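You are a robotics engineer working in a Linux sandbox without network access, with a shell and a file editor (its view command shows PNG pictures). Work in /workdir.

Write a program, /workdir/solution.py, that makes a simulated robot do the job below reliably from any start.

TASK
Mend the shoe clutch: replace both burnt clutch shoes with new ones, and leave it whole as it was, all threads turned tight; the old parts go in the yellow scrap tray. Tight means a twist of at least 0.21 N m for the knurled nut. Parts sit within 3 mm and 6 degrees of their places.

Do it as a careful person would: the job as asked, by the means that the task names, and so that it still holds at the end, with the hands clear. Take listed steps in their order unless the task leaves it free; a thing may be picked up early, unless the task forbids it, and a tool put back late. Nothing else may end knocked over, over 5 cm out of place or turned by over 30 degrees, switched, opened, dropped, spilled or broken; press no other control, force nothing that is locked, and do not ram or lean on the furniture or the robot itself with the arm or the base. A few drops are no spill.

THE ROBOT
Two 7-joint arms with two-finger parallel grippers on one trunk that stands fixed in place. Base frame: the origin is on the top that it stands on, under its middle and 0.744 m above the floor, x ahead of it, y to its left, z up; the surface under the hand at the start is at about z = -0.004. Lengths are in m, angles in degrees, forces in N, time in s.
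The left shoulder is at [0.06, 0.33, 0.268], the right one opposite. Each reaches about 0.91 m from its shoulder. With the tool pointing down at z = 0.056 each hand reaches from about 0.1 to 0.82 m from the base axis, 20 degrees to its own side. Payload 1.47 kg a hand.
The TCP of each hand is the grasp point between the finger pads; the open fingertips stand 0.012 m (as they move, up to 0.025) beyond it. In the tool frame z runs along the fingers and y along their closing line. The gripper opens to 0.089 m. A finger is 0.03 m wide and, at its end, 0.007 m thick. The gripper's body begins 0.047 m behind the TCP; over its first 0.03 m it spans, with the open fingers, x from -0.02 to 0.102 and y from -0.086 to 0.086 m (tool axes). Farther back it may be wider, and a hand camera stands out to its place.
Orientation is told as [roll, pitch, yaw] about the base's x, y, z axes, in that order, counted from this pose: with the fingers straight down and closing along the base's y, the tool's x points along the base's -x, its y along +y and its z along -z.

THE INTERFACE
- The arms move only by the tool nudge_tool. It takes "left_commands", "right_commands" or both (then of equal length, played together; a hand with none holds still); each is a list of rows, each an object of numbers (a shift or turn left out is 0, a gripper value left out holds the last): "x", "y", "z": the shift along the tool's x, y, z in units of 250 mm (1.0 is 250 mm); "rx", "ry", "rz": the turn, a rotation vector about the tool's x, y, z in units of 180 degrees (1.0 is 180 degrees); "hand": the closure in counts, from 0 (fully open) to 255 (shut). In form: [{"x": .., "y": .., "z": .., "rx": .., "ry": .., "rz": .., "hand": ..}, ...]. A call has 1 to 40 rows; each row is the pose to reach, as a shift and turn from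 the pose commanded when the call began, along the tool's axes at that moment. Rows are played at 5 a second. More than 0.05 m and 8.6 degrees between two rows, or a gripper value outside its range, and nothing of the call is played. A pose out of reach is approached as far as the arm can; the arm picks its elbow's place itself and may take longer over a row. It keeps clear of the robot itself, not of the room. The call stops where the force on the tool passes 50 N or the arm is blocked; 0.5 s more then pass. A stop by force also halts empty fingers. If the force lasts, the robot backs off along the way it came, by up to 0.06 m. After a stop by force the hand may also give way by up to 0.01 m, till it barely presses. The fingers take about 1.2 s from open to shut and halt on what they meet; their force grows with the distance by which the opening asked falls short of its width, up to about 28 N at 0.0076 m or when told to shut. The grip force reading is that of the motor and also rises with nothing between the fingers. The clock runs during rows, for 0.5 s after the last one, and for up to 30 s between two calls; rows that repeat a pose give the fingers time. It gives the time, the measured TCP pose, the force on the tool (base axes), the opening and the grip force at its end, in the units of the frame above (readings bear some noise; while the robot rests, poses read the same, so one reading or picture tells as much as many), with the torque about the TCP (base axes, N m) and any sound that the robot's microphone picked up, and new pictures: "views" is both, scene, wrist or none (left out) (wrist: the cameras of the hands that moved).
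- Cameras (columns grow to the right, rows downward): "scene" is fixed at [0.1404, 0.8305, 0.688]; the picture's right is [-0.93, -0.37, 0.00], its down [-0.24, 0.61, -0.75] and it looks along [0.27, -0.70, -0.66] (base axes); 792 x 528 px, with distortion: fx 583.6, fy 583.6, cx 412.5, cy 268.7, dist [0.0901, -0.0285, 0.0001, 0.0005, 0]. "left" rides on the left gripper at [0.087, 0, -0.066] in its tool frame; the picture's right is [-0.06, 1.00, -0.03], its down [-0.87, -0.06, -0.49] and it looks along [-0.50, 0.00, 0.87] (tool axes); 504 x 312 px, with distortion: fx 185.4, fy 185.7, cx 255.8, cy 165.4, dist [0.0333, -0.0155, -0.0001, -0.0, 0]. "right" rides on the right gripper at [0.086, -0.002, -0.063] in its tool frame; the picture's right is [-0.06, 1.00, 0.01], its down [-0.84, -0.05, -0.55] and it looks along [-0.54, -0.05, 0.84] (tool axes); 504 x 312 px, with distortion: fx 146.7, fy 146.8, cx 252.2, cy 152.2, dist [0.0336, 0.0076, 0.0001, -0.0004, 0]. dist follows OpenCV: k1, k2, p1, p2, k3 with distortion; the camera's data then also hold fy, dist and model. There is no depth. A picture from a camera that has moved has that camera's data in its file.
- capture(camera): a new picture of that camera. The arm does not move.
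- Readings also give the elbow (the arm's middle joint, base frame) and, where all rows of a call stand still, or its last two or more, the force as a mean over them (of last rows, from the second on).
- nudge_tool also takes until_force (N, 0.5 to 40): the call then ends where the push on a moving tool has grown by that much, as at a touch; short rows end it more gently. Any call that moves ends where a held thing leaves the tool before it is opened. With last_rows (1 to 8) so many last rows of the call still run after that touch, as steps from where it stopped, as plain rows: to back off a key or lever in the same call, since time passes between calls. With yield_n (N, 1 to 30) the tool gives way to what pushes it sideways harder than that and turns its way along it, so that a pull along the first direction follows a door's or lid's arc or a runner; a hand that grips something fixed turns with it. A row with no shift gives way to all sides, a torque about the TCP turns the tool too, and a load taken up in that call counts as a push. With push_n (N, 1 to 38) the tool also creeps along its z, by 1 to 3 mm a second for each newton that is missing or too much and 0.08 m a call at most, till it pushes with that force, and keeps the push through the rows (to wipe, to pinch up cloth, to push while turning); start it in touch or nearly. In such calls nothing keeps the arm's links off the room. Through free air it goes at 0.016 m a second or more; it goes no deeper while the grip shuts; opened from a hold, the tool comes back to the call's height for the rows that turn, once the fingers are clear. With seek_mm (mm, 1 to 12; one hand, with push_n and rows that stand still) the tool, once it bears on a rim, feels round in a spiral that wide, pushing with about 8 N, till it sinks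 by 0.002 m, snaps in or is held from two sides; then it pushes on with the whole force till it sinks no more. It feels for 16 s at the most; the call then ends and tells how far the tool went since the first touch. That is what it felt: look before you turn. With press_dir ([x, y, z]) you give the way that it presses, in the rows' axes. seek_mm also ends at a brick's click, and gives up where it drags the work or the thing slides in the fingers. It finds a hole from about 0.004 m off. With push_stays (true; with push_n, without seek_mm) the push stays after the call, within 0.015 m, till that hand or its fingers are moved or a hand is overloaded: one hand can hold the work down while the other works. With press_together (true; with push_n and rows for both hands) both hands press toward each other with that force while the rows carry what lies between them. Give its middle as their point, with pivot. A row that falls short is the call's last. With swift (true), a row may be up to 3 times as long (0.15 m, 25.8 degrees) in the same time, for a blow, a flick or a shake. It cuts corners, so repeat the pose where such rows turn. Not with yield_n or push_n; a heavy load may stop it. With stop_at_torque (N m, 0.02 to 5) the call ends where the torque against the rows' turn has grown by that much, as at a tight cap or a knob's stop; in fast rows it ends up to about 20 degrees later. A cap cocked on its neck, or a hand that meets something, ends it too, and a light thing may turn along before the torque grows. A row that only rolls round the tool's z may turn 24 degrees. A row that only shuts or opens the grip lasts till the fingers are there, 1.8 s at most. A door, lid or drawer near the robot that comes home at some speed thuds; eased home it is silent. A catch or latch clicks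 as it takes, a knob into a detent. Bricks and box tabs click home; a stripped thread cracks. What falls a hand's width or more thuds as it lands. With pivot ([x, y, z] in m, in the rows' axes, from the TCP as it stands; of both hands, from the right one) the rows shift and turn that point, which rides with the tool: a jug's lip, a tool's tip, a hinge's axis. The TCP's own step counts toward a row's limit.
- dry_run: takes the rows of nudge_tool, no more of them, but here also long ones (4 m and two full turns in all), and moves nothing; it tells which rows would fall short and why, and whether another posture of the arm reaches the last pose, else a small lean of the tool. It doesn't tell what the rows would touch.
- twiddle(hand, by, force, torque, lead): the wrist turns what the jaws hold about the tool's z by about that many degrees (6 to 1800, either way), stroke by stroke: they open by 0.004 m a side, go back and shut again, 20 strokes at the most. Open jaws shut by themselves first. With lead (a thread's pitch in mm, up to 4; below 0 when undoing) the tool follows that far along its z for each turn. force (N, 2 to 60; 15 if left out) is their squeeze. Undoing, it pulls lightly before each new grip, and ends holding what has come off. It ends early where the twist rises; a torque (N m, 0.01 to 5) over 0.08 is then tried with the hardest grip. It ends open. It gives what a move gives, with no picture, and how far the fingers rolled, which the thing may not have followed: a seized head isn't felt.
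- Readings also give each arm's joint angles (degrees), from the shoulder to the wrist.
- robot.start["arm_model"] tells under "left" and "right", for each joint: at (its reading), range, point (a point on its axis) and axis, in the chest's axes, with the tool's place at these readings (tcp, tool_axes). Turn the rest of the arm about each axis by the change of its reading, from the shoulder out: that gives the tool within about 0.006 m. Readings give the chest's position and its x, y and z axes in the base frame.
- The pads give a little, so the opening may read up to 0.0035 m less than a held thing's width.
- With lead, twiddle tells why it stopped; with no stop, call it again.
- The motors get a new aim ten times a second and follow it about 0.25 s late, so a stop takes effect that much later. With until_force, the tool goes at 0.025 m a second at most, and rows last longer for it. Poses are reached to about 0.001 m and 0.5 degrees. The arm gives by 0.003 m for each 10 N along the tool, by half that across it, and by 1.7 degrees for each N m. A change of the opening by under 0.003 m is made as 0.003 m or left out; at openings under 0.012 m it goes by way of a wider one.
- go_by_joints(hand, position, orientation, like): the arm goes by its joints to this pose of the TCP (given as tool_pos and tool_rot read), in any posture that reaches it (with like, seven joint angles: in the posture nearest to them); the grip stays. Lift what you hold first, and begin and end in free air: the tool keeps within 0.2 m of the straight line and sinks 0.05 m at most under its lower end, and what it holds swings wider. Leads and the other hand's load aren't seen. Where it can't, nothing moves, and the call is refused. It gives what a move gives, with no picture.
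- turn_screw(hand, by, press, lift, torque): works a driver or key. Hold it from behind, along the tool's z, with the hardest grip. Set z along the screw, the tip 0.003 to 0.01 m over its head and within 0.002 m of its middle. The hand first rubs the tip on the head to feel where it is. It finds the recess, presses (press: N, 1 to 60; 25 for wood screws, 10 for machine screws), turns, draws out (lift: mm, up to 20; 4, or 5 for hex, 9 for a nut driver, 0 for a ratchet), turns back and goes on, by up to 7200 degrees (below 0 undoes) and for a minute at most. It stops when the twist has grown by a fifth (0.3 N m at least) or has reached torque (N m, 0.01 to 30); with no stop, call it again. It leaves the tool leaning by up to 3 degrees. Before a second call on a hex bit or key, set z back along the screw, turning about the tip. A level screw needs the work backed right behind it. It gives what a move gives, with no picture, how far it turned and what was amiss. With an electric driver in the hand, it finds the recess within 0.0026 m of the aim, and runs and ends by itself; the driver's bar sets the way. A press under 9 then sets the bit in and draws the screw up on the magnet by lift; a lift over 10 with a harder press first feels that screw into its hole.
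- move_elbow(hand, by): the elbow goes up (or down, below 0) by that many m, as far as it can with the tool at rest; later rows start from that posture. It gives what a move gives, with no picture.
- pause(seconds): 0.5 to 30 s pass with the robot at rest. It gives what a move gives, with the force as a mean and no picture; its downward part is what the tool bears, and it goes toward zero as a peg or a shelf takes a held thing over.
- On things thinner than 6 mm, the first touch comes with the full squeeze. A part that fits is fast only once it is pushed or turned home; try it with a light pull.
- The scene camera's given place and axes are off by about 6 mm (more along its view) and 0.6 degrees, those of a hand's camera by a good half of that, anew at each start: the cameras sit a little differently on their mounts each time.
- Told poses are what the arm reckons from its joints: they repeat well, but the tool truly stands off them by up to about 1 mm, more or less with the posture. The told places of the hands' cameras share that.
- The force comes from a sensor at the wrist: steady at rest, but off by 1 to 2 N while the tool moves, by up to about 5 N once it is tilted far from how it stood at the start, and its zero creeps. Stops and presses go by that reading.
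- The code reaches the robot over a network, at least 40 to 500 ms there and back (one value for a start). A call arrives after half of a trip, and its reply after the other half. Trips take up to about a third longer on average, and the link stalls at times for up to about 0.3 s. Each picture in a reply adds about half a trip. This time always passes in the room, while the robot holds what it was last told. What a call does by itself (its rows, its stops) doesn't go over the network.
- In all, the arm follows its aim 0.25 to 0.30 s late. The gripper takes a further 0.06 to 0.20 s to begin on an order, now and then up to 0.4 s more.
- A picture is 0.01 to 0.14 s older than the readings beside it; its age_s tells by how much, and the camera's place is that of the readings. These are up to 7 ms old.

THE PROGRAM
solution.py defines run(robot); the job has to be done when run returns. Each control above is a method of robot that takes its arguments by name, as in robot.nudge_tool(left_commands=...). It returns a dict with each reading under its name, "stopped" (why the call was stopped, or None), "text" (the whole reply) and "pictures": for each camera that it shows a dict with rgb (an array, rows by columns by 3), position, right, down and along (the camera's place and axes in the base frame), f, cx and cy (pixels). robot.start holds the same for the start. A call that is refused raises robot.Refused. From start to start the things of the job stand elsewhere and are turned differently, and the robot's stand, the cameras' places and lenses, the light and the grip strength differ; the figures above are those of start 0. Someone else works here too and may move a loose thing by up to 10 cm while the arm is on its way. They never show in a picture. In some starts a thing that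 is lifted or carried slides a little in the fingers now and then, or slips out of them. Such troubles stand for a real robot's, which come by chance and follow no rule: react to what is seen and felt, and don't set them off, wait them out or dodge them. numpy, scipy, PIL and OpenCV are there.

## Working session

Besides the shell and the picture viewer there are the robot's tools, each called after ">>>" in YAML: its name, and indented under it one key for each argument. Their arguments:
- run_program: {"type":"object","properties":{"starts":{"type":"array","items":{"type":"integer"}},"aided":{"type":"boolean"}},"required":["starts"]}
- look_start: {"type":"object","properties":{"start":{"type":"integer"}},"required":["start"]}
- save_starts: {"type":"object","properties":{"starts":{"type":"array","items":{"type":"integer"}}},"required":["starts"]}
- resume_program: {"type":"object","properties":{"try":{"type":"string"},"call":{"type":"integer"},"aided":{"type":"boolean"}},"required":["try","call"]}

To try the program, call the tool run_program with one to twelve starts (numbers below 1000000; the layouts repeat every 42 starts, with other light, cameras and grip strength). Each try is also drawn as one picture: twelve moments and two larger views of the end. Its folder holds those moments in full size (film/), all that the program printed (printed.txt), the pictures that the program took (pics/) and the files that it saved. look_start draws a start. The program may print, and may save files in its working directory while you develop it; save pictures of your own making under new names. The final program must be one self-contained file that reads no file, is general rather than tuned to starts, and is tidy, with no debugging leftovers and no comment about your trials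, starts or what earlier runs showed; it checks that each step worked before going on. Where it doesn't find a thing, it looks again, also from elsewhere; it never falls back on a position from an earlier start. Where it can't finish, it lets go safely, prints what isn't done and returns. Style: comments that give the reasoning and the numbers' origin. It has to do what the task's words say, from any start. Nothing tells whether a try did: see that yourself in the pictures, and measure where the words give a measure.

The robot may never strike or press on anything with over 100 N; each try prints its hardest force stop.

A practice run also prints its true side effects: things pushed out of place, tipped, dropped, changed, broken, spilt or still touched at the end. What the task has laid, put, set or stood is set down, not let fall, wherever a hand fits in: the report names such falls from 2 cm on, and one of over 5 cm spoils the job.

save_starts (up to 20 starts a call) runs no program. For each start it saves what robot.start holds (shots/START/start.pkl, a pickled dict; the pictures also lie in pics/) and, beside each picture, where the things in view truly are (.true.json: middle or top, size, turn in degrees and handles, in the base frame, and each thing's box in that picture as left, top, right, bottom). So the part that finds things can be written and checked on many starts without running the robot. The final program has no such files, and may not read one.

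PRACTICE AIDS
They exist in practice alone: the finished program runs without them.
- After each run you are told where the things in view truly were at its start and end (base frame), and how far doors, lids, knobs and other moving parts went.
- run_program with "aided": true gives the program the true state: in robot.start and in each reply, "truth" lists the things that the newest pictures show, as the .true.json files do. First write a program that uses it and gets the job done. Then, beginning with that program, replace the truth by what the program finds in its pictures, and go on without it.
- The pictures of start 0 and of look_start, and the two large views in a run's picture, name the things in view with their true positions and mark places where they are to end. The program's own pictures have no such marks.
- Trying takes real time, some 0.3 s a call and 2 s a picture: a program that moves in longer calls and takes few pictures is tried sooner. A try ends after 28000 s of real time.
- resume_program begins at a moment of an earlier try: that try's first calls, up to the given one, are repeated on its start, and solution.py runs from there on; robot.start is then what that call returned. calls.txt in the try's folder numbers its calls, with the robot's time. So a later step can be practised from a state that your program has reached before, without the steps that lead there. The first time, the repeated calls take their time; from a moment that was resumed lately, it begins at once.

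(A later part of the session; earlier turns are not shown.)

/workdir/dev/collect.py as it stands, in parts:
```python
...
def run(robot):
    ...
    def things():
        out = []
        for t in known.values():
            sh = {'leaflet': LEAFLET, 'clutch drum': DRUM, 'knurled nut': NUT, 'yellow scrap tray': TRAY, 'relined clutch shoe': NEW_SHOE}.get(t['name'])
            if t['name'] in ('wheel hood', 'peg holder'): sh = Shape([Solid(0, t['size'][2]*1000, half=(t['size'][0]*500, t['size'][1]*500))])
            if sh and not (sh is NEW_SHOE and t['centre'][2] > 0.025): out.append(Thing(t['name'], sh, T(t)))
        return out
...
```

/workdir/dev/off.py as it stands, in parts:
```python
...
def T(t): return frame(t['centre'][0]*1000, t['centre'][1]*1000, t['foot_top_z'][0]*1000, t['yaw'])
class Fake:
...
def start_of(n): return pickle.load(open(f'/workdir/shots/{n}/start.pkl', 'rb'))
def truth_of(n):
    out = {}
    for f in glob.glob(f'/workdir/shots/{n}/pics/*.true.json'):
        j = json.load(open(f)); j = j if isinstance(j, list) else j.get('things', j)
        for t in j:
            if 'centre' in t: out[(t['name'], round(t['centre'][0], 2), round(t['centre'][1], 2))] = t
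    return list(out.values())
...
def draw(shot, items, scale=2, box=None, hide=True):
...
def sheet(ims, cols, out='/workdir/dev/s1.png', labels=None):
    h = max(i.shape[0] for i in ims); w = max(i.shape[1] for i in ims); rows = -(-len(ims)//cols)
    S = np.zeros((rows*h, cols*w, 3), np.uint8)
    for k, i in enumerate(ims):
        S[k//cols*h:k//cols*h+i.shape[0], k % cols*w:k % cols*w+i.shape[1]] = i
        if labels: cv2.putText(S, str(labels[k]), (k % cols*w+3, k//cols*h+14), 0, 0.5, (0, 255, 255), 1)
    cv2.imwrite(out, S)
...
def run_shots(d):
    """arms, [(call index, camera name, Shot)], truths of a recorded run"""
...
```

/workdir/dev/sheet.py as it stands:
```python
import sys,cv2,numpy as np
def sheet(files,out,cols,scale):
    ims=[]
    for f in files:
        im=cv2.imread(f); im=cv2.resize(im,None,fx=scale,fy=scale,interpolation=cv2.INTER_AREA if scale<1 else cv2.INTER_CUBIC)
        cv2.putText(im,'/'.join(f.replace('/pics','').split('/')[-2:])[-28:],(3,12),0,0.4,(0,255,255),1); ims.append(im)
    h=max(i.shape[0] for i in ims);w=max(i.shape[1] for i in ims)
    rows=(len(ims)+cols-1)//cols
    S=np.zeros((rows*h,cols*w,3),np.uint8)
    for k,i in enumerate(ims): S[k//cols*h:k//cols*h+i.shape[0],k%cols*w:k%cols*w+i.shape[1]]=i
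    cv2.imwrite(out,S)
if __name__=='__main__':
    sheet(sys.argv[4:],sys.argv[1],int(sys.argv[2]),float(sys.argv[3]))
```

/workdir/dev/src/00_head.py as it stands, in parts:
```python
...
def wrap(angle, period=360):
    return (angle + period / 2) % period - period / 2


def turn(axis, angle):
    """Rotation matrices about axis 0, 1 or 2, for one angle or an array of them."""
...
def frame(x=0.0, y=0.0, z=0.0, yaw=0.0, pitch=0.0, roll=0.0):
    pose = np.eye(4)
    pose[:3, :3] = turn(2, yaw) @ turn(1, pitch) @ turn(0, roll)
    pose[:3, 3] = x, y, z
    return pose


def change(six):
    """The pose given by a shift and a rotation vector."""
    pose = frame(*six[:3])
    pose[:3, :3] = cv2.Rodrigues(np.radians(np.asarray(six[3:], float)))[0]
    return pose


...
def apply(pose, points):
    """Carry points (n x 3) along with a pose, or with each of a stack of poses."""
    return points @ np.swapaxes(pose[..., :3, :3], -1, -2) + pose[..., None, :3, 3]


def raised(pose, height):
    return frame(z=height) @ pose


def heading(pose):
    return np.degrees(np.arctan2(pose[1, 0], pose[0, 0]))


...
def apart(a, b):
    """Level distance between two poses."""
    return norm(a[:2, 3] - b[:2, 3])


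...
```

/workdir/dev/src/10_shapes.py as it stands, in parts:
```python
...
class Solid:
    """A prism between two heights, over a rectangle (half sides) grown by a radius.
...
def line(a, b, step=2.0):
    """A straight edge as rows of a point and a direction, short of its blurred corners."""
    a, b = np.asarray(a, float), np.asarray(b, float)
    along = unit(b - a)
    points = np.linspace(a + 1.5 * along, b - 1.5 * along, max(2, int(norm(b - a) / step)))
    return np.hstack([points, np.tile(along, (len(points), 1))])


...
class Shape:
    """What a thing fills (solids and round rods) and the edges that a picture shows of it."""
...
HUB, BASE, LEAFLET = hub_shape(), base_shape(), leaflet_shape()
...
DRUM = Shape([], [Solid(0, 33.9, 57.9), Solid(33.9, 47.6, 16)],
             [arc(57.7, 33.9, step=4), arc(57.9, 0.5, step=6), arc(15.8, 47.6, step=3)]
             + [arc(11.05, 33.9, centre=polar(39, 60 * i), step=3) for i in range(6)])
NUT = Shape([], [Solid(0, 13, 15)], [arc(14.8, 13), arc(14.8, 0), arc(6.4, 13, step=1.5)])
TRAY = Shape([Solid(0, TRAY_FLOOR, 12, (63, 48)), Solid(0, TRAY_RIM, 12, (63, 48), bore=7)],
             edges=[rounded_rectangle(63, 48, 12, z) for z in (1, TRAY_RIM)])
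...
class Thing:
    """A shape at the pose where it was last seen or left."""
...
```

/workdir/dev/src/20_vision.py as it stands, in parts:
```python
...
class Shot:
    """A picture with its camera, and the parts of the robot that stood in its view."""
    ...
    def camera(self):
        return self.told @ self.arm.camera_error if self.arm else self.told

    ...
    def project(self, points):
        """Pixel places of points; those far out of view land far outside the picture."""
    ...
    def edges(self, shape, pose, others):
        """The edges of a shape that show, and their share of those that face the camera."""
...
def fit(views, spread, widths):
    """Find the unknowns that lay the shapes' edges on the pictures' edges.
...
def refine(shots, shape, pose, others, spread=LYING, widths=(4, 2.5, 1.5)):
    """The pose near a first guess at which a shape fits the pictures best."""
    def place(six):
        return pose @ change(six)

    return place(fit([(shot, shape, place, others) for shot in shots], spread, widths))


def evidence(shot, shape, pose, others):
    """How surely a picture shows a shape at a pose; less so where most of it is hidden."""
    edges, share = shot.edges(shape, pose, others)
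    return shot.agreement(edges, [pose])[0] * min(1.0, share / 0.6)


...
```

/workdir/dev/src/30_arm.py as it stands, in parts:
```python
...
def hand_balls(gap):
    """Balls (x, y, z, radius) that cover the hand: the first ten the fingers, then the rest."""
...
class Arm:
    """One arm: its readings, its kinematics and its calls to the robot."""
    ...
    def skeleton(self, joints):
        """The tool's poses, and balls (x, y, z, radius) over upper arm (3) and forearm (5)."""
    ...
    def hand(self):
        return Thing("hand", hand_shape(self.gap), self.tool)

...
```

View /workdir/dev/s1.png

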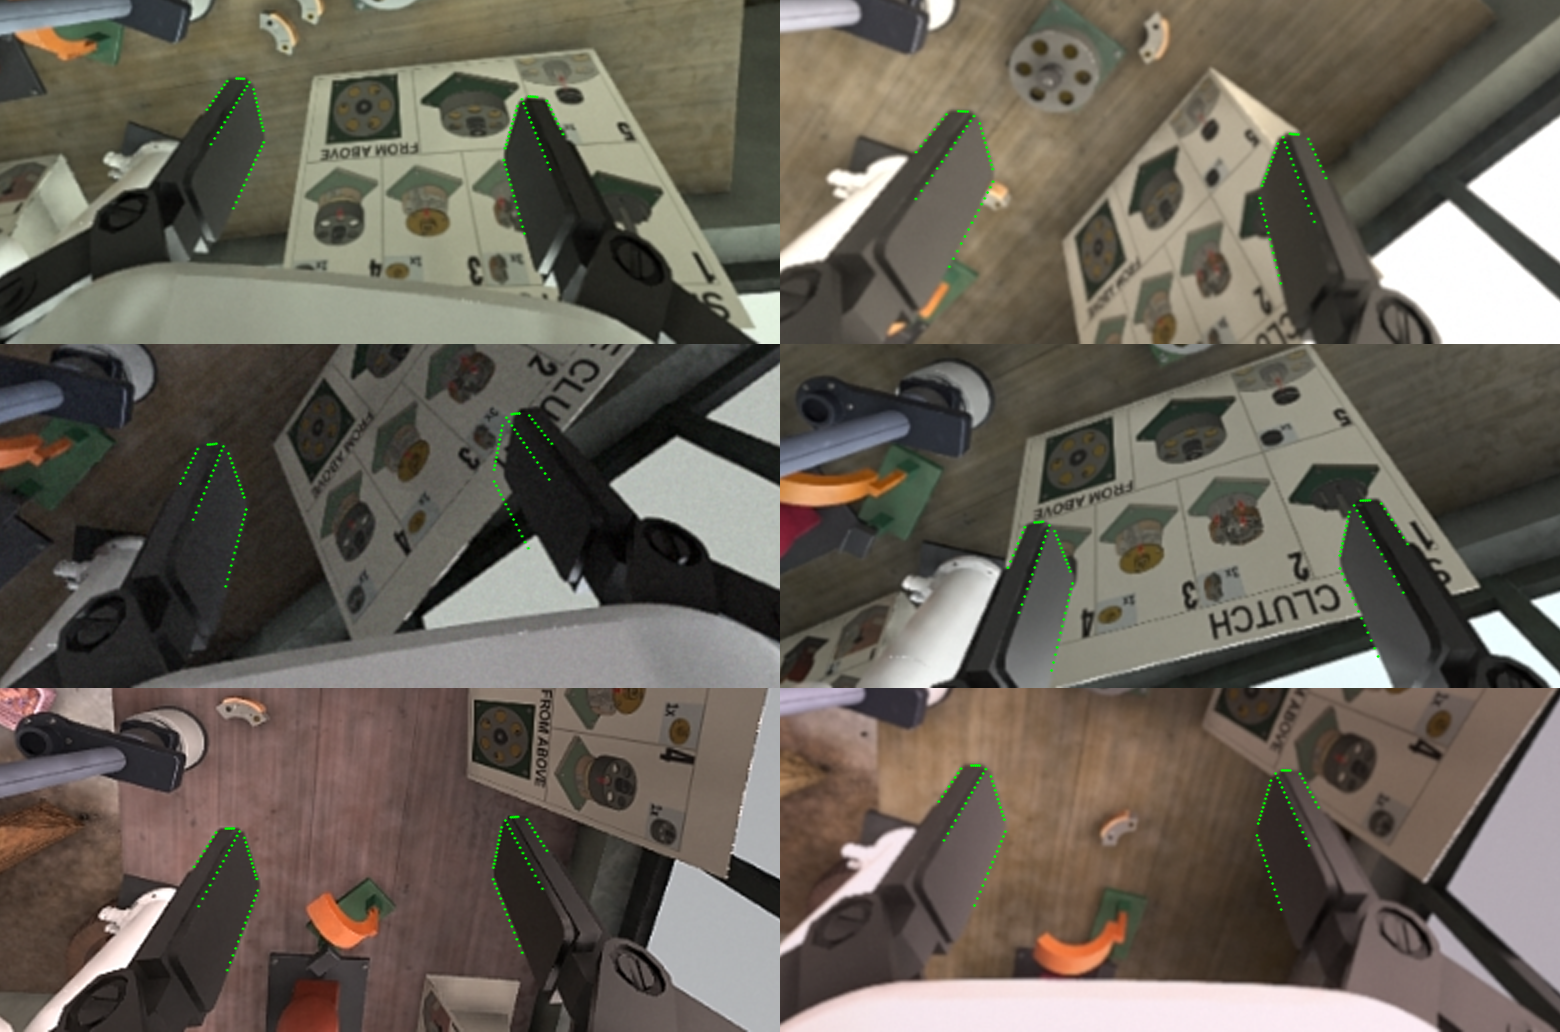

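>>> save_starts:
  starts: [44,45,46,47,48,49,50,51,52,53,54,55,56,57,58,59,60,61,62,63]

```text
shots/44: start.pkl, pics/000_scene.true.json, pics/000_right.true.json, pics/000_left.true.json
shots/45: start.pkl, pics/000_scene.true.json, pics/000_right.true.json, pics/000_left.true.json
shots/46: start.pkl, pics/000_scene.true.json, pics/000_right.true.json, pics/000_left.true.json
shots/47: start.pkl, pics/000_scene.true.json, pics/000_right.true.json, pics/000_left.true.json
shots/48: start.pkl, pics/000_scene.true.json, pics/000_right.true.json, pics/000_left.true.json
shots/49: start.pkl, pics/000_scene.true.json, pics/000_right.true.json, pics/000_left.true.json
shots/50: start.pkl, pics/000_scene.true.json, pics/000_right.true.json, pics/000_left.true.json
shots/51: start.pkl, pics/000_scene.true.json, pics/000_right.true.json, pics/000_left.true.json
shots/52: start.pkl, pics/000_scene.true.json, pics/000_right.true.json, pics/000_left.true.json
shots/53: start.pkl, pics/000_scene.true.json, pics/000_right.true.json, pics/000_left.true.json
shots/54: start.pkl, pics/000_scene.true.json, pics/000_right.true.json, pics/000_left.true.json
shots/55: start.pkl, pics/000_scene.true.json, pics/000_right.true.json, pics/000_left.true.json
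shots/56: start.pkl, pics/000_scene.true.json, pics/000_right.true.json, pics/000_left.true.json
shots/57: start.pkl, pics/000_scene.true.json, pics/000_right.true.json, pics/000_left.true.json
start 58: the simulator could not run this start; take another
shots/59: start.pkl, pics/000_scene.true.json, pics/000_right.true.json, pics/000_left.true.json
shots/60: start.pkl, pics/000_scene.true.json, pics/000_right.true.json, pics/000_left.true.json
shots/61: start.pkl, pics/000_scene.true.json, pics/000_right.true.json, pics/000_left.true.json
shots/62: start.pkl, pics/000_scene.true.json, pics/000_right.true.json, pics/000_left.true.json
shots/63: start.pkl, pics/000_scene.true.json, pics/000_right.true.json, pics/000_left.true.json
```

>>> save_starts:
  starts: [64,65,66,67,68,69,70,71,72,73,74,75,76,77,78,79,80,81,82,83]

```text
shots/64: start.pkl, pics/000_scene.true.json, pics/000_right.true.json, pics/000_left.true.json
shots/65: start.pkl, pics/000_scene.true.json, pics/000_right.true.json, pics/000_left.true.json
shots/66: start.pkl, pics/000_scene.true.json, pics/000_right.true.json, pics/000_left.true.json
shots/67: start.pkl, pics/000_scene.true.json, pics/000_right.true.json, pics/000_left.true.json
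shots/68: start.pkl, pics/000_scene.true.json, pics/000_right.true.json, pics/000_left.true.json
shots/69: start.pkl, pics/000_scene.true.json, pics/000_right.true.json, pics/000_left.true.json
shots/70: start.pkl, pics/000_scene.true.json, pics/000_right.true.json, pics/000_left.true.json
shots/71: start.pkl, pics/000_scene.true.json, pics/000_right.true.json, pics/000_left.true.json
shots/72: start.pkl, pics/000_scene.true.json, pics/000_right.true.json, pics/000_left.true.json
shots/73: start.pkl, pics/000_scene.true.json, pics/000_right.true.json, pics/000_left.true.json
shots/74: start.pkl, pics/000_scene.true.json, pics/000_right.true.json, pics/000_left.true.json
shots/75: start.pkl, pics/000_scene.true.json, pics/000_right.true.json, pics/000_left.true.json
shots/76: start.pkl, pics/000_scene.true.json, pics/000_right.true.json, pics/000_left.true.json
shots/77: start.pkl, pics/000_scene.true.json, pics/000_right.true.json, pics/000_left.true.json
shots/78: start.pkl, pics/000_scene.true.json, pics/000_right.true.json, pics/000_left.true.json
shots/79: start.pkl, pics/000_scene.true.json, pics/000_right.true.json, pics/000_left.true.json
shots/80: start.pkl, pics/000_scene.true.json, pics/000_right.true.json, pics/000_left.true.json
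shots/81: start.pkl, pics/000_scene.true.json, pics/000_right.true.json, pics/000_left.true.json
shots/82: start.pkl, pics/000_scene.true.json, pics/000_right.true.json, pics/000_left.true.json
shots/83: start.pkl, pics/000_scene.true.json, pics/000_right.true.json, pics/000_left.true.json
```

>>> save_starts:
  starts: [88,92,93,97,101,107,111,112,114,117,119,121,123,130,149,154,156,159,191,201]

```text
shots/88: start.pkl, pics/000_scene.true.json, pics/000_right.true.json, pics/000_left.true.json
shots/92: start.pkl, pics/000_scene.true.json, pics/000_right.true.json, pics/000_left.true.json
shots/93: start.pkl, pics/000_scene.true.json, pics/000_right.true.json, pics/000_left.true.json
shots/97: start.pkl, pics/000_scene.true.json, pics/000_right.true.json, pics/000_left.true.json
shots/101: start.pkl, pics/000_scene.true.json, pics/000_right.true.json, pics/000_left.true.json
shots/107: start.pkl, pics/000_scene.true.json, pics/000_right.true.json, pics/000_left.true.json
shots/111: start.pkl, pics/000_scene.true.json, pics/000_right.true.json, pics/000_left.true.json
shots/112: start.pkl, pics/000_scene.true.json, pics/000_right.true.json, pics/000_left.true.json
shots/114: start.pkl, pics/000_scene.true.json, pics/000_right.true.json, pics/000_left.true.json
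shots/117: start.pkl, pics/000_scene.true.json, pics/000_right.true.json, pics/000_left.true.json
shots/119: start.pkl, pics/000_scene.true.json, pics/000_right.true.json, pics/000_left.true.json
shots/121: start.pkl, pics/000_scene.true.json, pics/000_right.true.json, pics/000_left.true.json
shots/123: start.pkl, pics/000_scene.true.json, pics/000_right.true.json, pics/000_left.true.json
shots/130: start.pkl, pics/000_scene.true.json, pics/000_right.true.json, pics/000_left.true.json
shots/149: start.pkl, pics/000_scene.true.json, pics/000_right.true.json, pics/000_left.true.json
shots/154: start.pkl, pics/000_scene.true.json, pics/000_right.true.json, pics/000_left.true.json
shots/156: start.pkl, pics/000_scene.true.json, pics/000_right.true.json, pics/000_left.true.json
shots/159: start.pkl, pics/000_scene.true.json, pics/000_right.true.json, pics/000_left.true.json
shots/191: start.pkl, pics/000_scene.true.json, pics/000_right.true.json, pics/000_left.true.json
shots/201: start.pkl, pics/000_scene.true.json, pics/000_right.true.json, pics/000_left.true.json
```

```bash
cd /workdir/dev && cat > t.py <<'E'
from off import *
N = sorted(int(os.path.basename(d)) for d in glob.glob('/workdir/shots/*') if os.path.exists(d+'/start.pkl'))
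lay = {}
for k in range(42):
    rel = {}; o=[]
    for n in [n for n in N if n%42==k]:
        tr = truth_of(n); d = T([t for t in tr if t['name']=='clutch drum'][0]); base = raised(d,-35.7)
        for t in tr:
            if t['centre'][2] > 0.025 and 'shoe' in t['name'] or t['name'] in ('clutch drum','knurled nut','side plate'): continue
            p = inv(base)@T(t)
            if not any(nm==t['name'] and apart(p,q)<25 for nm,q,_ in rel.values()): rel[len(rel)] = (t['name'], p, t['size'])
        o.append('%d:(%.0f,%.0f,%.0f|%.0f)' % (n, d[0,3], d[1,3], heading(d), norm(d[:2,3]-[60,330])))
        lay[n] = (base, rel)
    print(' '.join(o), ' shoes', [(round(p[0,3]),round(p[1,3])) for nm,p,_ in rel.values() if 'shoe' in nm], 'hood', [(round(p[0,3]),round(p[1,3])) for nm,p,_ in rel.values() if 'hood' in nm])
pickle.dump(lay, open('lay.pkl','wb'))
E
python3 t.py
```

```text
0:(285,101,-90|321) 42:(234,151,-90|250) 84:(285,101,-90|321)  shoes [(120, 20), (261, -52)] hood [(462, 6)]
1:(280,164,-146|276) 43:(280,164,-146|276)  shoes [(133, 32), (188, 72)] hood []
2:(255,207,-92|231) 44:(255,206,-92|231)  shoes [(252, 46), (10, -124)] hood [(441, 44)]
3:(201,172,-143|212) 45:(201,172,-143|212)  shoes [(-113, -62), (104, 5)] hood []
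4:(201,257,-78|159) 46:(201,257,-78|159) 88:(201,257,-78|159) 130:(201,257,-78|159)  shoes [(148, -136), (31, 130)] hood [(434, 61)]
5:(293,115,-99|317) 47:(293,115,-99|317)  shoes [(211, -143), (196, -51)] hood [(395, -12)]
6:(253,219,-86|223) 48:(260,119,-86|291)  shoes [(110, 122), (195, 3)] hood [(447, 31)]
7:(301,122,-101|318) 49:(301,122,-101|318)  shoes [(167, 25), (144, -107)] hood [(431, 40)]
8:(258,199,-135|237) 50:(258,199,-135|237) 92:(258,199,-135|237)  shoes [(107, 15), (39, -90)] hood []
9:(256,144,-80|270) 51:(256,144,-80|270) 93:(256,144,-80|270)  shoes [(298, 62), (-19, -213)] hood [(453, 40)]
10:(265,316,-94|205) 52:(265,316,-94|205)  shoes [(362, 49), (250, -67)] hood [(469, -69)]
11:(299,149,-100|300) 53:(299,149,-100|300)  shoes [(201, -38), (326, -95)] hood [(389, 26)]
12:(218,221,-81|192) 54:(218,221,-81|192)  shoes [(57, -147), (216, 1)] hood [(468, 14)]
13:(221,-2,-104|369) 55:(221,-2,-104|369) 97:(221,-2,-104|369)  shoes [(-109, 84), (286, 33)] hood []
14:(268,199,-92|246) 56:(220,252,-92|178)  shoes [(209, 60), (-12, 161)] hood [(456, 13)]
15:(266,162,-89|266) 57:(266,162,-89|266)  shoes [(131, -140), (166, -46)] hood [(450, 12)]
16:(268,184,-96|254)  shoes [(258, -19), (324, 28)] hood []
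17:(224,270,-79|175) 59:(224,270,-79|175) 101:(224,270,-79|175)  shoes [(154, 54), (58, -163)] hood [(432, 6)]
18:(259,199,-80|238) 60:(259,199,-80|238)  shoes [(185, 23), (284, -160)] hood [(485, -25)]
19:(294,172,-102|282) 61:(293,172,-102|282)  shoes [(79, -176), (163, 61)] hood [(436, -4)]
20:(283,144,-145|290) 62:(283,144,-145|290)  shoes [(135, -27), (150, 90)] hood []
21:(262,115,-93|295) 63:(262,115,-93|295)  shoes [(206, -77), (209, 7)] hood [(414, 42)]
22:(325,209,-103|291) 64:(325,209,-103|291)  shoes [(99, -33), (268, 49)] hood [(490, 8)]
23:(201,264,-125|156) 65:(201,264,-125|156) 107:(201,264,-125|156) 149:(201,264,-125|156) 191:(201,264,-125|156)  shoes [(-112, -129), (247, -98)] hood []
24:(269,125,-95|293) 66:(269,125,-95|293)  shoes [(115, -16), (-70, -108)] hood [(430, -4)]
25:(306,116,-102|326) 67:(306,116,-102|326)  shoes [(-28, -93), (143, 84)] hood []
26:(233,154,-81|247) 68:(-35,-1084,99|1417)  shoes [(113, 86), (59, -108)] hood [(401, 3)]
27:(216,299,-82|159) 69:(216,299,-82|159) 111:(216,299,-82|159)  shoes [(198, -96), (148, 83)] hood [(409, 18)]
28:(281,209,-140|252) 70:(281,209,-140|252) 112:(281,209,-140|252) 154:(281,209,-140|252)  shoes [(245, -94), (113, -89)] hood []
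29:(326,212,-102|291) 71:(326,212,-102|291)  shoes [(110, -109), (237, 31)] hood []
30:(249,145,-136|264) 72:(249,145,-136|264) 114:(249,145,-136|264) 156:(249,145,-136|264)  shoes [(119, -11), (300, -183)] hood []
31:(216,253,-78|174) 73:(216,253,-78|174)  shoes [(204, 29), (239, -81)] hood [(464, 39)]
32:(266,144,-80|278) 74:(266,144,-80|278)  shoes [(72, -116)] hood [(451, 31)]
33:(195,275,-80|146) 75:(195,275,-80|146) 117:(195,275,-80|146) 159:(195,275,-80|146) 201:(195,275,-80|146)  shoes [(234, -29), (121, 21)] hood [(508, -6)]
34:(272,176,-87|262) 76:(272,176,-87|262)  shoes [(125, -32), (11, -135)] hood [(418, 3)]
35:(234,281,-89|181) 77:(234,281,-89|181) 119:(234,281,-89|181)  shoes [(-135, 41), (133, 1)] hood [(462, -20)]
36:(230,153,-89|245) 78:(230,153,-89|245)  shoes [(262, 5), (138, -67)] hood []
37:(226,286,-79|172) 79:(226,286,-79|172) 121:(226,286,-79|172)  shoes [(184, -8), (256, -146)] hood [(453, -18)]
38:(242,120,-95|278) 80:(269,971,-95|674)  shoes [(162, 69), (221, -21)] hood [(430, 9)]
39:(274,155,-139|276) 81:(274,155,-139|276) 123:(274,155,-139|276)  shoes [(59, -139), (137, -21)] hood []
40:(257,185,-84|245) 82:(257,185,-84|245)  shoes [(196, -33), (120, 46)] hood [(364, -5)]
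41:(256,193,-85|239) 83:(256,193,-85|239)  shoes [(224, 38), (233, -105)] hood [(404, 50)]
```

```bash
cd /workdir/dev && python3 sheet.py s1.png 3 0.66 ../shots/68/pics/000_{scene,left,right}.png ../shots/80/pics/000_{scene,left,right}.png; cat > t.py <<'E'
from off import *
for n in (68,80):
    st=start_of(n); print(st['text'][:1500]); print(st['arm_model']['left']['point'][0], st['arm_model']['right']['point'][0], st['pictures']['scene']['position'])
    for t in truth_of(n): print(t['name'], t['centre'], t['yaw'])
E
python3 t.py
```

```text
time_s: 0.0
left_tool_pos: [0.4631, -0.0021, 0.3733]
left_tool_rot: [0.1, 0.0, 0.0]
left_wrist_force: [-0.1, 0.0, 0.0]
left_torque: [0.0, -0.02, 0.0]
left_finger_gap: 0.0887
left_grasp_force: 0.1
left_joint angles: [29.8, 10.2, 11.3, 80.7, -2.0, 89.3, -139.1]
left_elbow: [0.1442, 0.2699, 0.547]
right_tool_pos: [0.3073, -0.4366, 0.384]
right_tool_rot: [0.0, 0.0, 0.1]
right_wrist_force: [0.0, 0.1, 0.0]
right_torque: [-0.01, 0.0, 0.0]
right_finger_gap: 0.0887
right_grasp_force: 0.0
right_joint angles: [-52.8, -41.7, 17.4, 124.4, 11.5, 95.9, 141.5]
right_elbow: [-0.023, -0.195, 0.5201]
chest position: [-0.0001, -0.0003, 0.268]
chest axes: [[1.0, 0.0003, 0.0], [-0.0003, 1.0, 0.0], [0.0, 0.0, 1.0]]
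[0.06, 0.33, 0.0] [0.06, -0.33, 0.0] [ 0.76 -1.25  1.17]
side plate [-0.035, -1.084, 0.06] 99.0
clutch drum [-0.035, -1.084, 0.059] 99.0
relined clutch shoe [-0.138, -0.987, 0.009] -168.0
relined clutch shoe [0.062, -1.009, 0.009] -88.0
knurled nut [-0.035, -1.084, 0.089] 99.0
time_s: 0.0
left_tool_pos: [0.0688, 0.7301, 0.3546]
left_tool_rot: [0.0, 0.0, -0.1]
left_wrist_force: [0.0, -0.1, 0.0]
left_torque: [0.01, 0.0, 0.0]
left_finger_gap: 0.0888
left_grasp_force: 0.0
left_joint angles: [-86.2, -15.0, -2.2, 111.7, -0.6, 83.2, 91.7]
left_elbow: [0.0562, 0.305, 0.565]
right_tool_pos: [0.3869, 0.059, 0.3641]
right_tool_rot: [0.0, 0.0, 0.0]
right_wrist_force: [-0.1, 0.1, 0.0]
right_torque: [-0.01, -0.01, 0.0]
right_finger_gap: 0.0888
right_grasp_force: 0.0
right_joint angles: [45.7, 6.6, 4.6, 86.6, -0.5, 86.8, -129.7]
right_elbow: [0.1171, -0.2659, 0.553]
chest position: [0.0001, -0.0002, 0.2681]
chest axes: [[1.0, -0.0002, 0.0], [0.0002, 1.0, 0.0], [0.0, 0.0, 1.0]]
[0.06, 0.33, 0.0] [0.06, -0.33, 0.0] [-0.1   1.63  1.32]
side plate [0.269, 0.971, 0.06] -95.0
clutch drum [0.269, 0.971, 0.059] -95.0
relined clutch shoe [0.324, 0.804, 0.009] 170.0
relined clutch shoe [0.229, 0.754, 0.009] -47.0
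knurled nut [0.269, 0.971, 0.089] -95.0
leaflet [0.51, 0.096, 0.132] -95.0
wheel hood [0.241, 0.542, 0.071] -140.0
tool rest [0.197, 0.424, 0.039] -140.0
```

View /workdir/dev/s1.png

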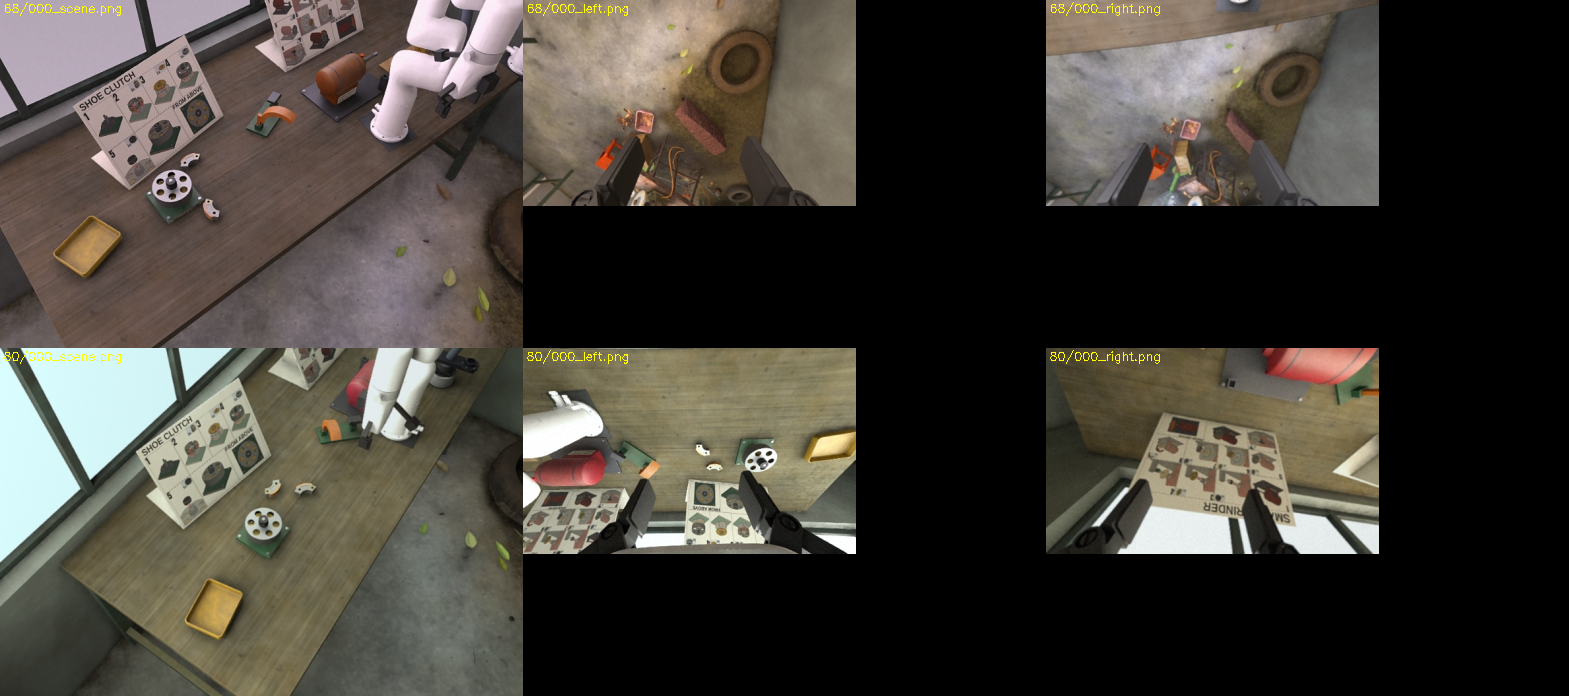

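```bash
cd /workdir/dev
cat > t.py <<'E'
from off import *
def cal(arms,S):
    for side, a in arms.items():
        sh = [s for i,c,s in S if c==side]
        views = [(s, s.hand.shape, (lambda u, s=s: s.told@inv(change(u))@inv(s.told)@s.hand.pose), []) for s in sh]
        a.camera_error = change(fit(views, (3,3,4,.35,.35,.35), (7,5,3,2,1.5)))
ims=[]; im2=[]
for d in sorted(glob.glob('/workdir/runs/013*')):
    arms, S, tr = run_shots(d); cal(arms,S)
    g = {t['name']:T(t) for t in tr}
    dr = g['clutch drum']; th=[Thing('n',NUT,g['knurled nut']), Thing('l',LEAFLET,g['leaflet'])]
    print(d[-7:])
    for i,c,s in S:
        if c=='scene': continue
        e,share = s.edges(DRUM,dr,th)
        if share<0.6: continue
        dist = norm(s.camera[:3,3]-dr[:3,3])
        if dist>260: continue
        p = refine([s], DRUM, dr, th, (6,6,8,.02,.02,8))
        b = refine([s], BASE, raised(dr,-35.7), th+[Thing('d',DRUM,dr)], (6,6,8,.02,.02,8))
        print('  ', i,c,'%4.0f'%dist, 'drum', p[:3,3]-dr[:3,3], '%.1f ev %.2f'%(wrap(heading(p)-heading(dr)), evidence(s,DRUM,p,th)), 'base', b[:3,3]-dr[:3,3]+[0,0,35.7], '%.1f ev %.2f'%(wrap(heading(b)-heading(dr)), evidence(s,BASE,b,th+[Thing('d',DRUM,dr)])))
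    s=[s for i,c,s in S if c=='left'][2]; ims.append(draw(s,[(LEAFLET,g['leaflet'],(0,0,255)),(TRAY,g['yellow scrap tray'],(255,0,0))],1.05))
    s=S[-1][2]; im2.append(draw(s,[(LEAFLET,g['leaflet'],(0,0,255)),(TRAY,g['yellow scrap tray'],(255,0,0))],1.05))
sheet(ims+im2,3)
E
time python3 t.py | cut -c1-350
```

```text
_start1
   16 left  214 drum [-0.93 -0.02 -0.78] -0.5 ev 0.92 base [-0.86 -0.07 -1.08] -0.5 ev 0.71
   19 left  214 drum [-0.18  0.37 -0.74] -0.5 ev 0.91 base [-0.02  0.64 -0.47] -0.3 ev 0.73
start13
   18 left  203 drum [-0.05  0.74 -0.4 ] -0.3 ev 0.90 base [ 0.68  1.69 -1.32] -0.3 ev 0.76
   21 left  203 drum [ 0.65 -0.11 -0.5 ] -0.2 ev 0.92 base [ 0.39 -0.04  0.76] -0.7 ev 0.68
start23
   17 left  206 drum [2.34 0.13 2.43] 0.7 ev 0.87 base [1.96 0.18 2.67] 0.5 ev 0.80
start28
   17 left  209 drum [ 0.56 -0.13 -0.37] 0.5 ev 0.94 base [0.92 0.16 0.55] 0.6 ev 0.84
   20 left  210 drum [ 0.38 -0.47 -0.22] 0.6 ev 0.95 base [ 0.64 -0.59  0.08] 0.6 ev 0.82
_start4
   17 left  204 drum [ 0.12  0.07 -0.25] 0.2 ev 0.90 base [0.36 0.25 0.62] 0.0 ev 0.78
   26 left  252 drum [-0.02 -0.1  -0.06] -0.0 ev 0.89 base [-1.55 -1.17 -1.87] 0.2 ev 0.74
_start9
   17 left  210 drum [ 0.48 -0.68  0.32] -0.5 ev 0.82 base [ 0.24 -2.24 -3.14] 0.0 ev 0.59
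   20 left  209 drum [1.33 0.29 0.57] -0.3 ev 0.93 base [1.35 0.96 0.2 ] 0.6 ev 0.72
real	0m4.254s
user	0m4.288s
sys	0m0.109s
```

View /workdir/dev/s1.png

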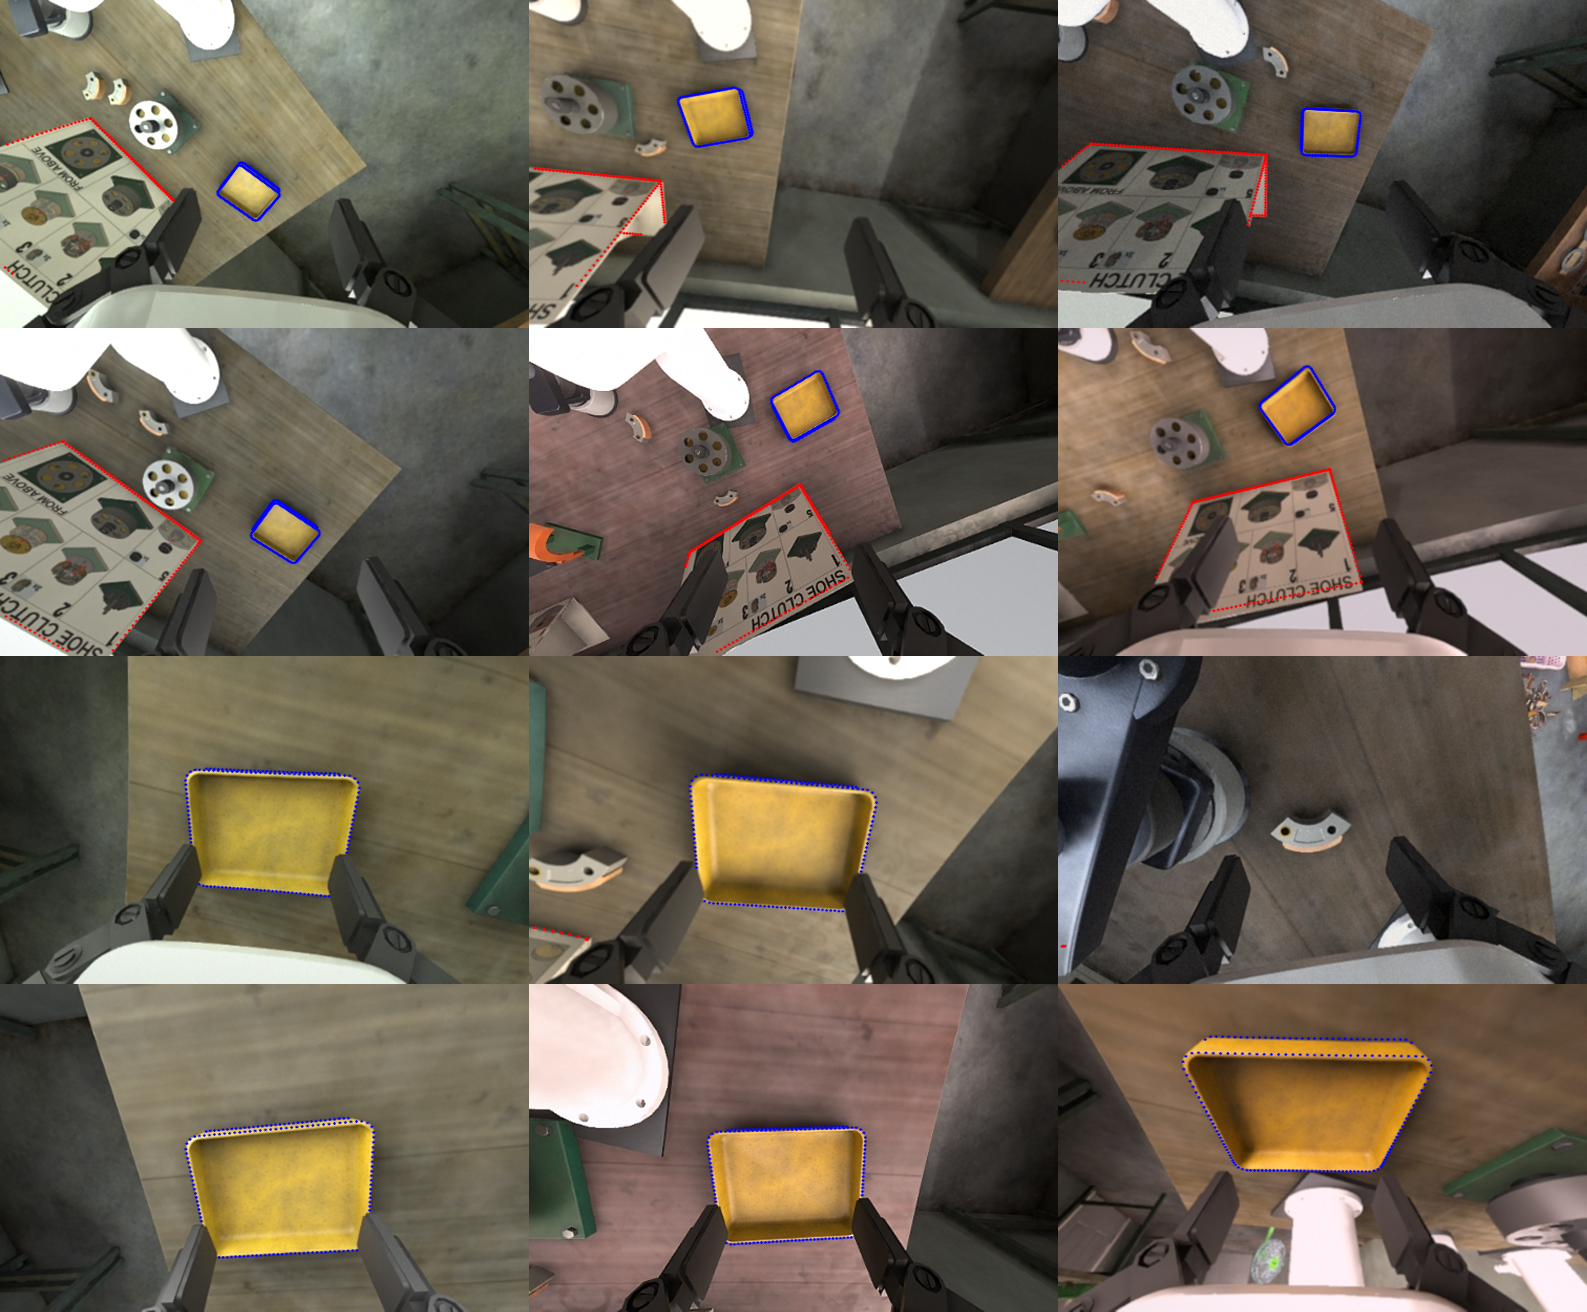

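```bash
cd /workdir/dev && cat > t.py <<'E'
from off import *
def cal(arms,S):
    for side, a in arms.items():
        sh = [s for i,c,s in S if c==side]
        views = [(s, s.hand.shape, (lambda u, s=s: s.told@inv(change(u))@inv(s.told)@s.hand.pose), []) for s in sh]
        a.camera_error = change(fit(views, (3,3,4,.35,.35,.35), (7,5,3,2,1.5)))
views=[]
top=Shape([Solid(-999,-998,1)],edges=[line((-205,0,0),(205,0,0),6)])
sides=Shape([Solid(-999,-998,1)],edges=[line((x,0,5),(x,0,290),6) for x in (-210,210)])
for d in sorted(glob.glob('/workdir/runs/013*')):
    arms, S, tr = run_shots(d); cal(arms,S)
    g = {t['name']:T(t) for t in tr}; L=g['leaflet']; v=[]
    for i,c,s in S:
        if c!='scene' and s.camera[2,3]>380:
            B=lambda u,L=L: L@frame(u[3],-96+u[0],0,u[4])@frame(roll=-28-u[1])
            v+=[(s,sides,B,[]),(s,top,lambda u,B=B:B(u)@frame(z=297+u[2]),[]),(s,top,lambda u,B=B:B(u)@frame(z=2),[])]
    print(fit(v,(5,3,8,5,2),(8,6,4,3,2,1.5)))
E
time python3 t.py | cut -c1-350
```

```text
[-0.5   1.61  9.61  1.51  0.39]
[-0.89  1.41  7.99 -0.43 -0.49]
[ 1.26  1.64 -2.22  0.72 -0.01]
[-2.23  1.46 10.36 -1.04  0.36]
[-3.    1.26  9.91 -2.61  0.31]
[ 0.27  0.98 11.75  2.3   0.46]
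real	0m5.438s
user	0m5.540s
sys	0m0.088s
```

```bash
cd /workdir/dev && cat > t.py <<'E'
from off import *
ims=[]
for n in (9,23,33,39,35,30):
    st=start_of(n); F=Fake(st); s=Shot(st['pictures']['scene'],[]); im=draw(s,[],1)
    for side in ('left','right'):
        a=Arm(F,side); tool,b=a.skeleton(a.joints); h=hand_balls(89)[10:]
        ax=turn(2,a.joints[0]*a.signs[0])[:,1]
        for col,bs in (((0,255,0),b),((0,0,255),np.c_[apply(tool,h[:,:3]),h[:,3]]),((255,0,0),[np.r_[a.shoulder+k*ax,62] for k in (-40,40)])):
            for x in bs:
                c=apply(inv(s.camera),x[None,:3])[0]
                if c[2]>150:
                    u,v=s.project(x[None,:3])[0]; cv2.circle(im,(int(u),int(v)),int(x[3]*s.data['f']/c[2]),col,1)
    ims.append(im)
sheet(ims,2)
E
time python3 t.py | cut -c1-350
```

```text
real	0m0.614s
user	0m0.690s
sys	0m0.076s
```

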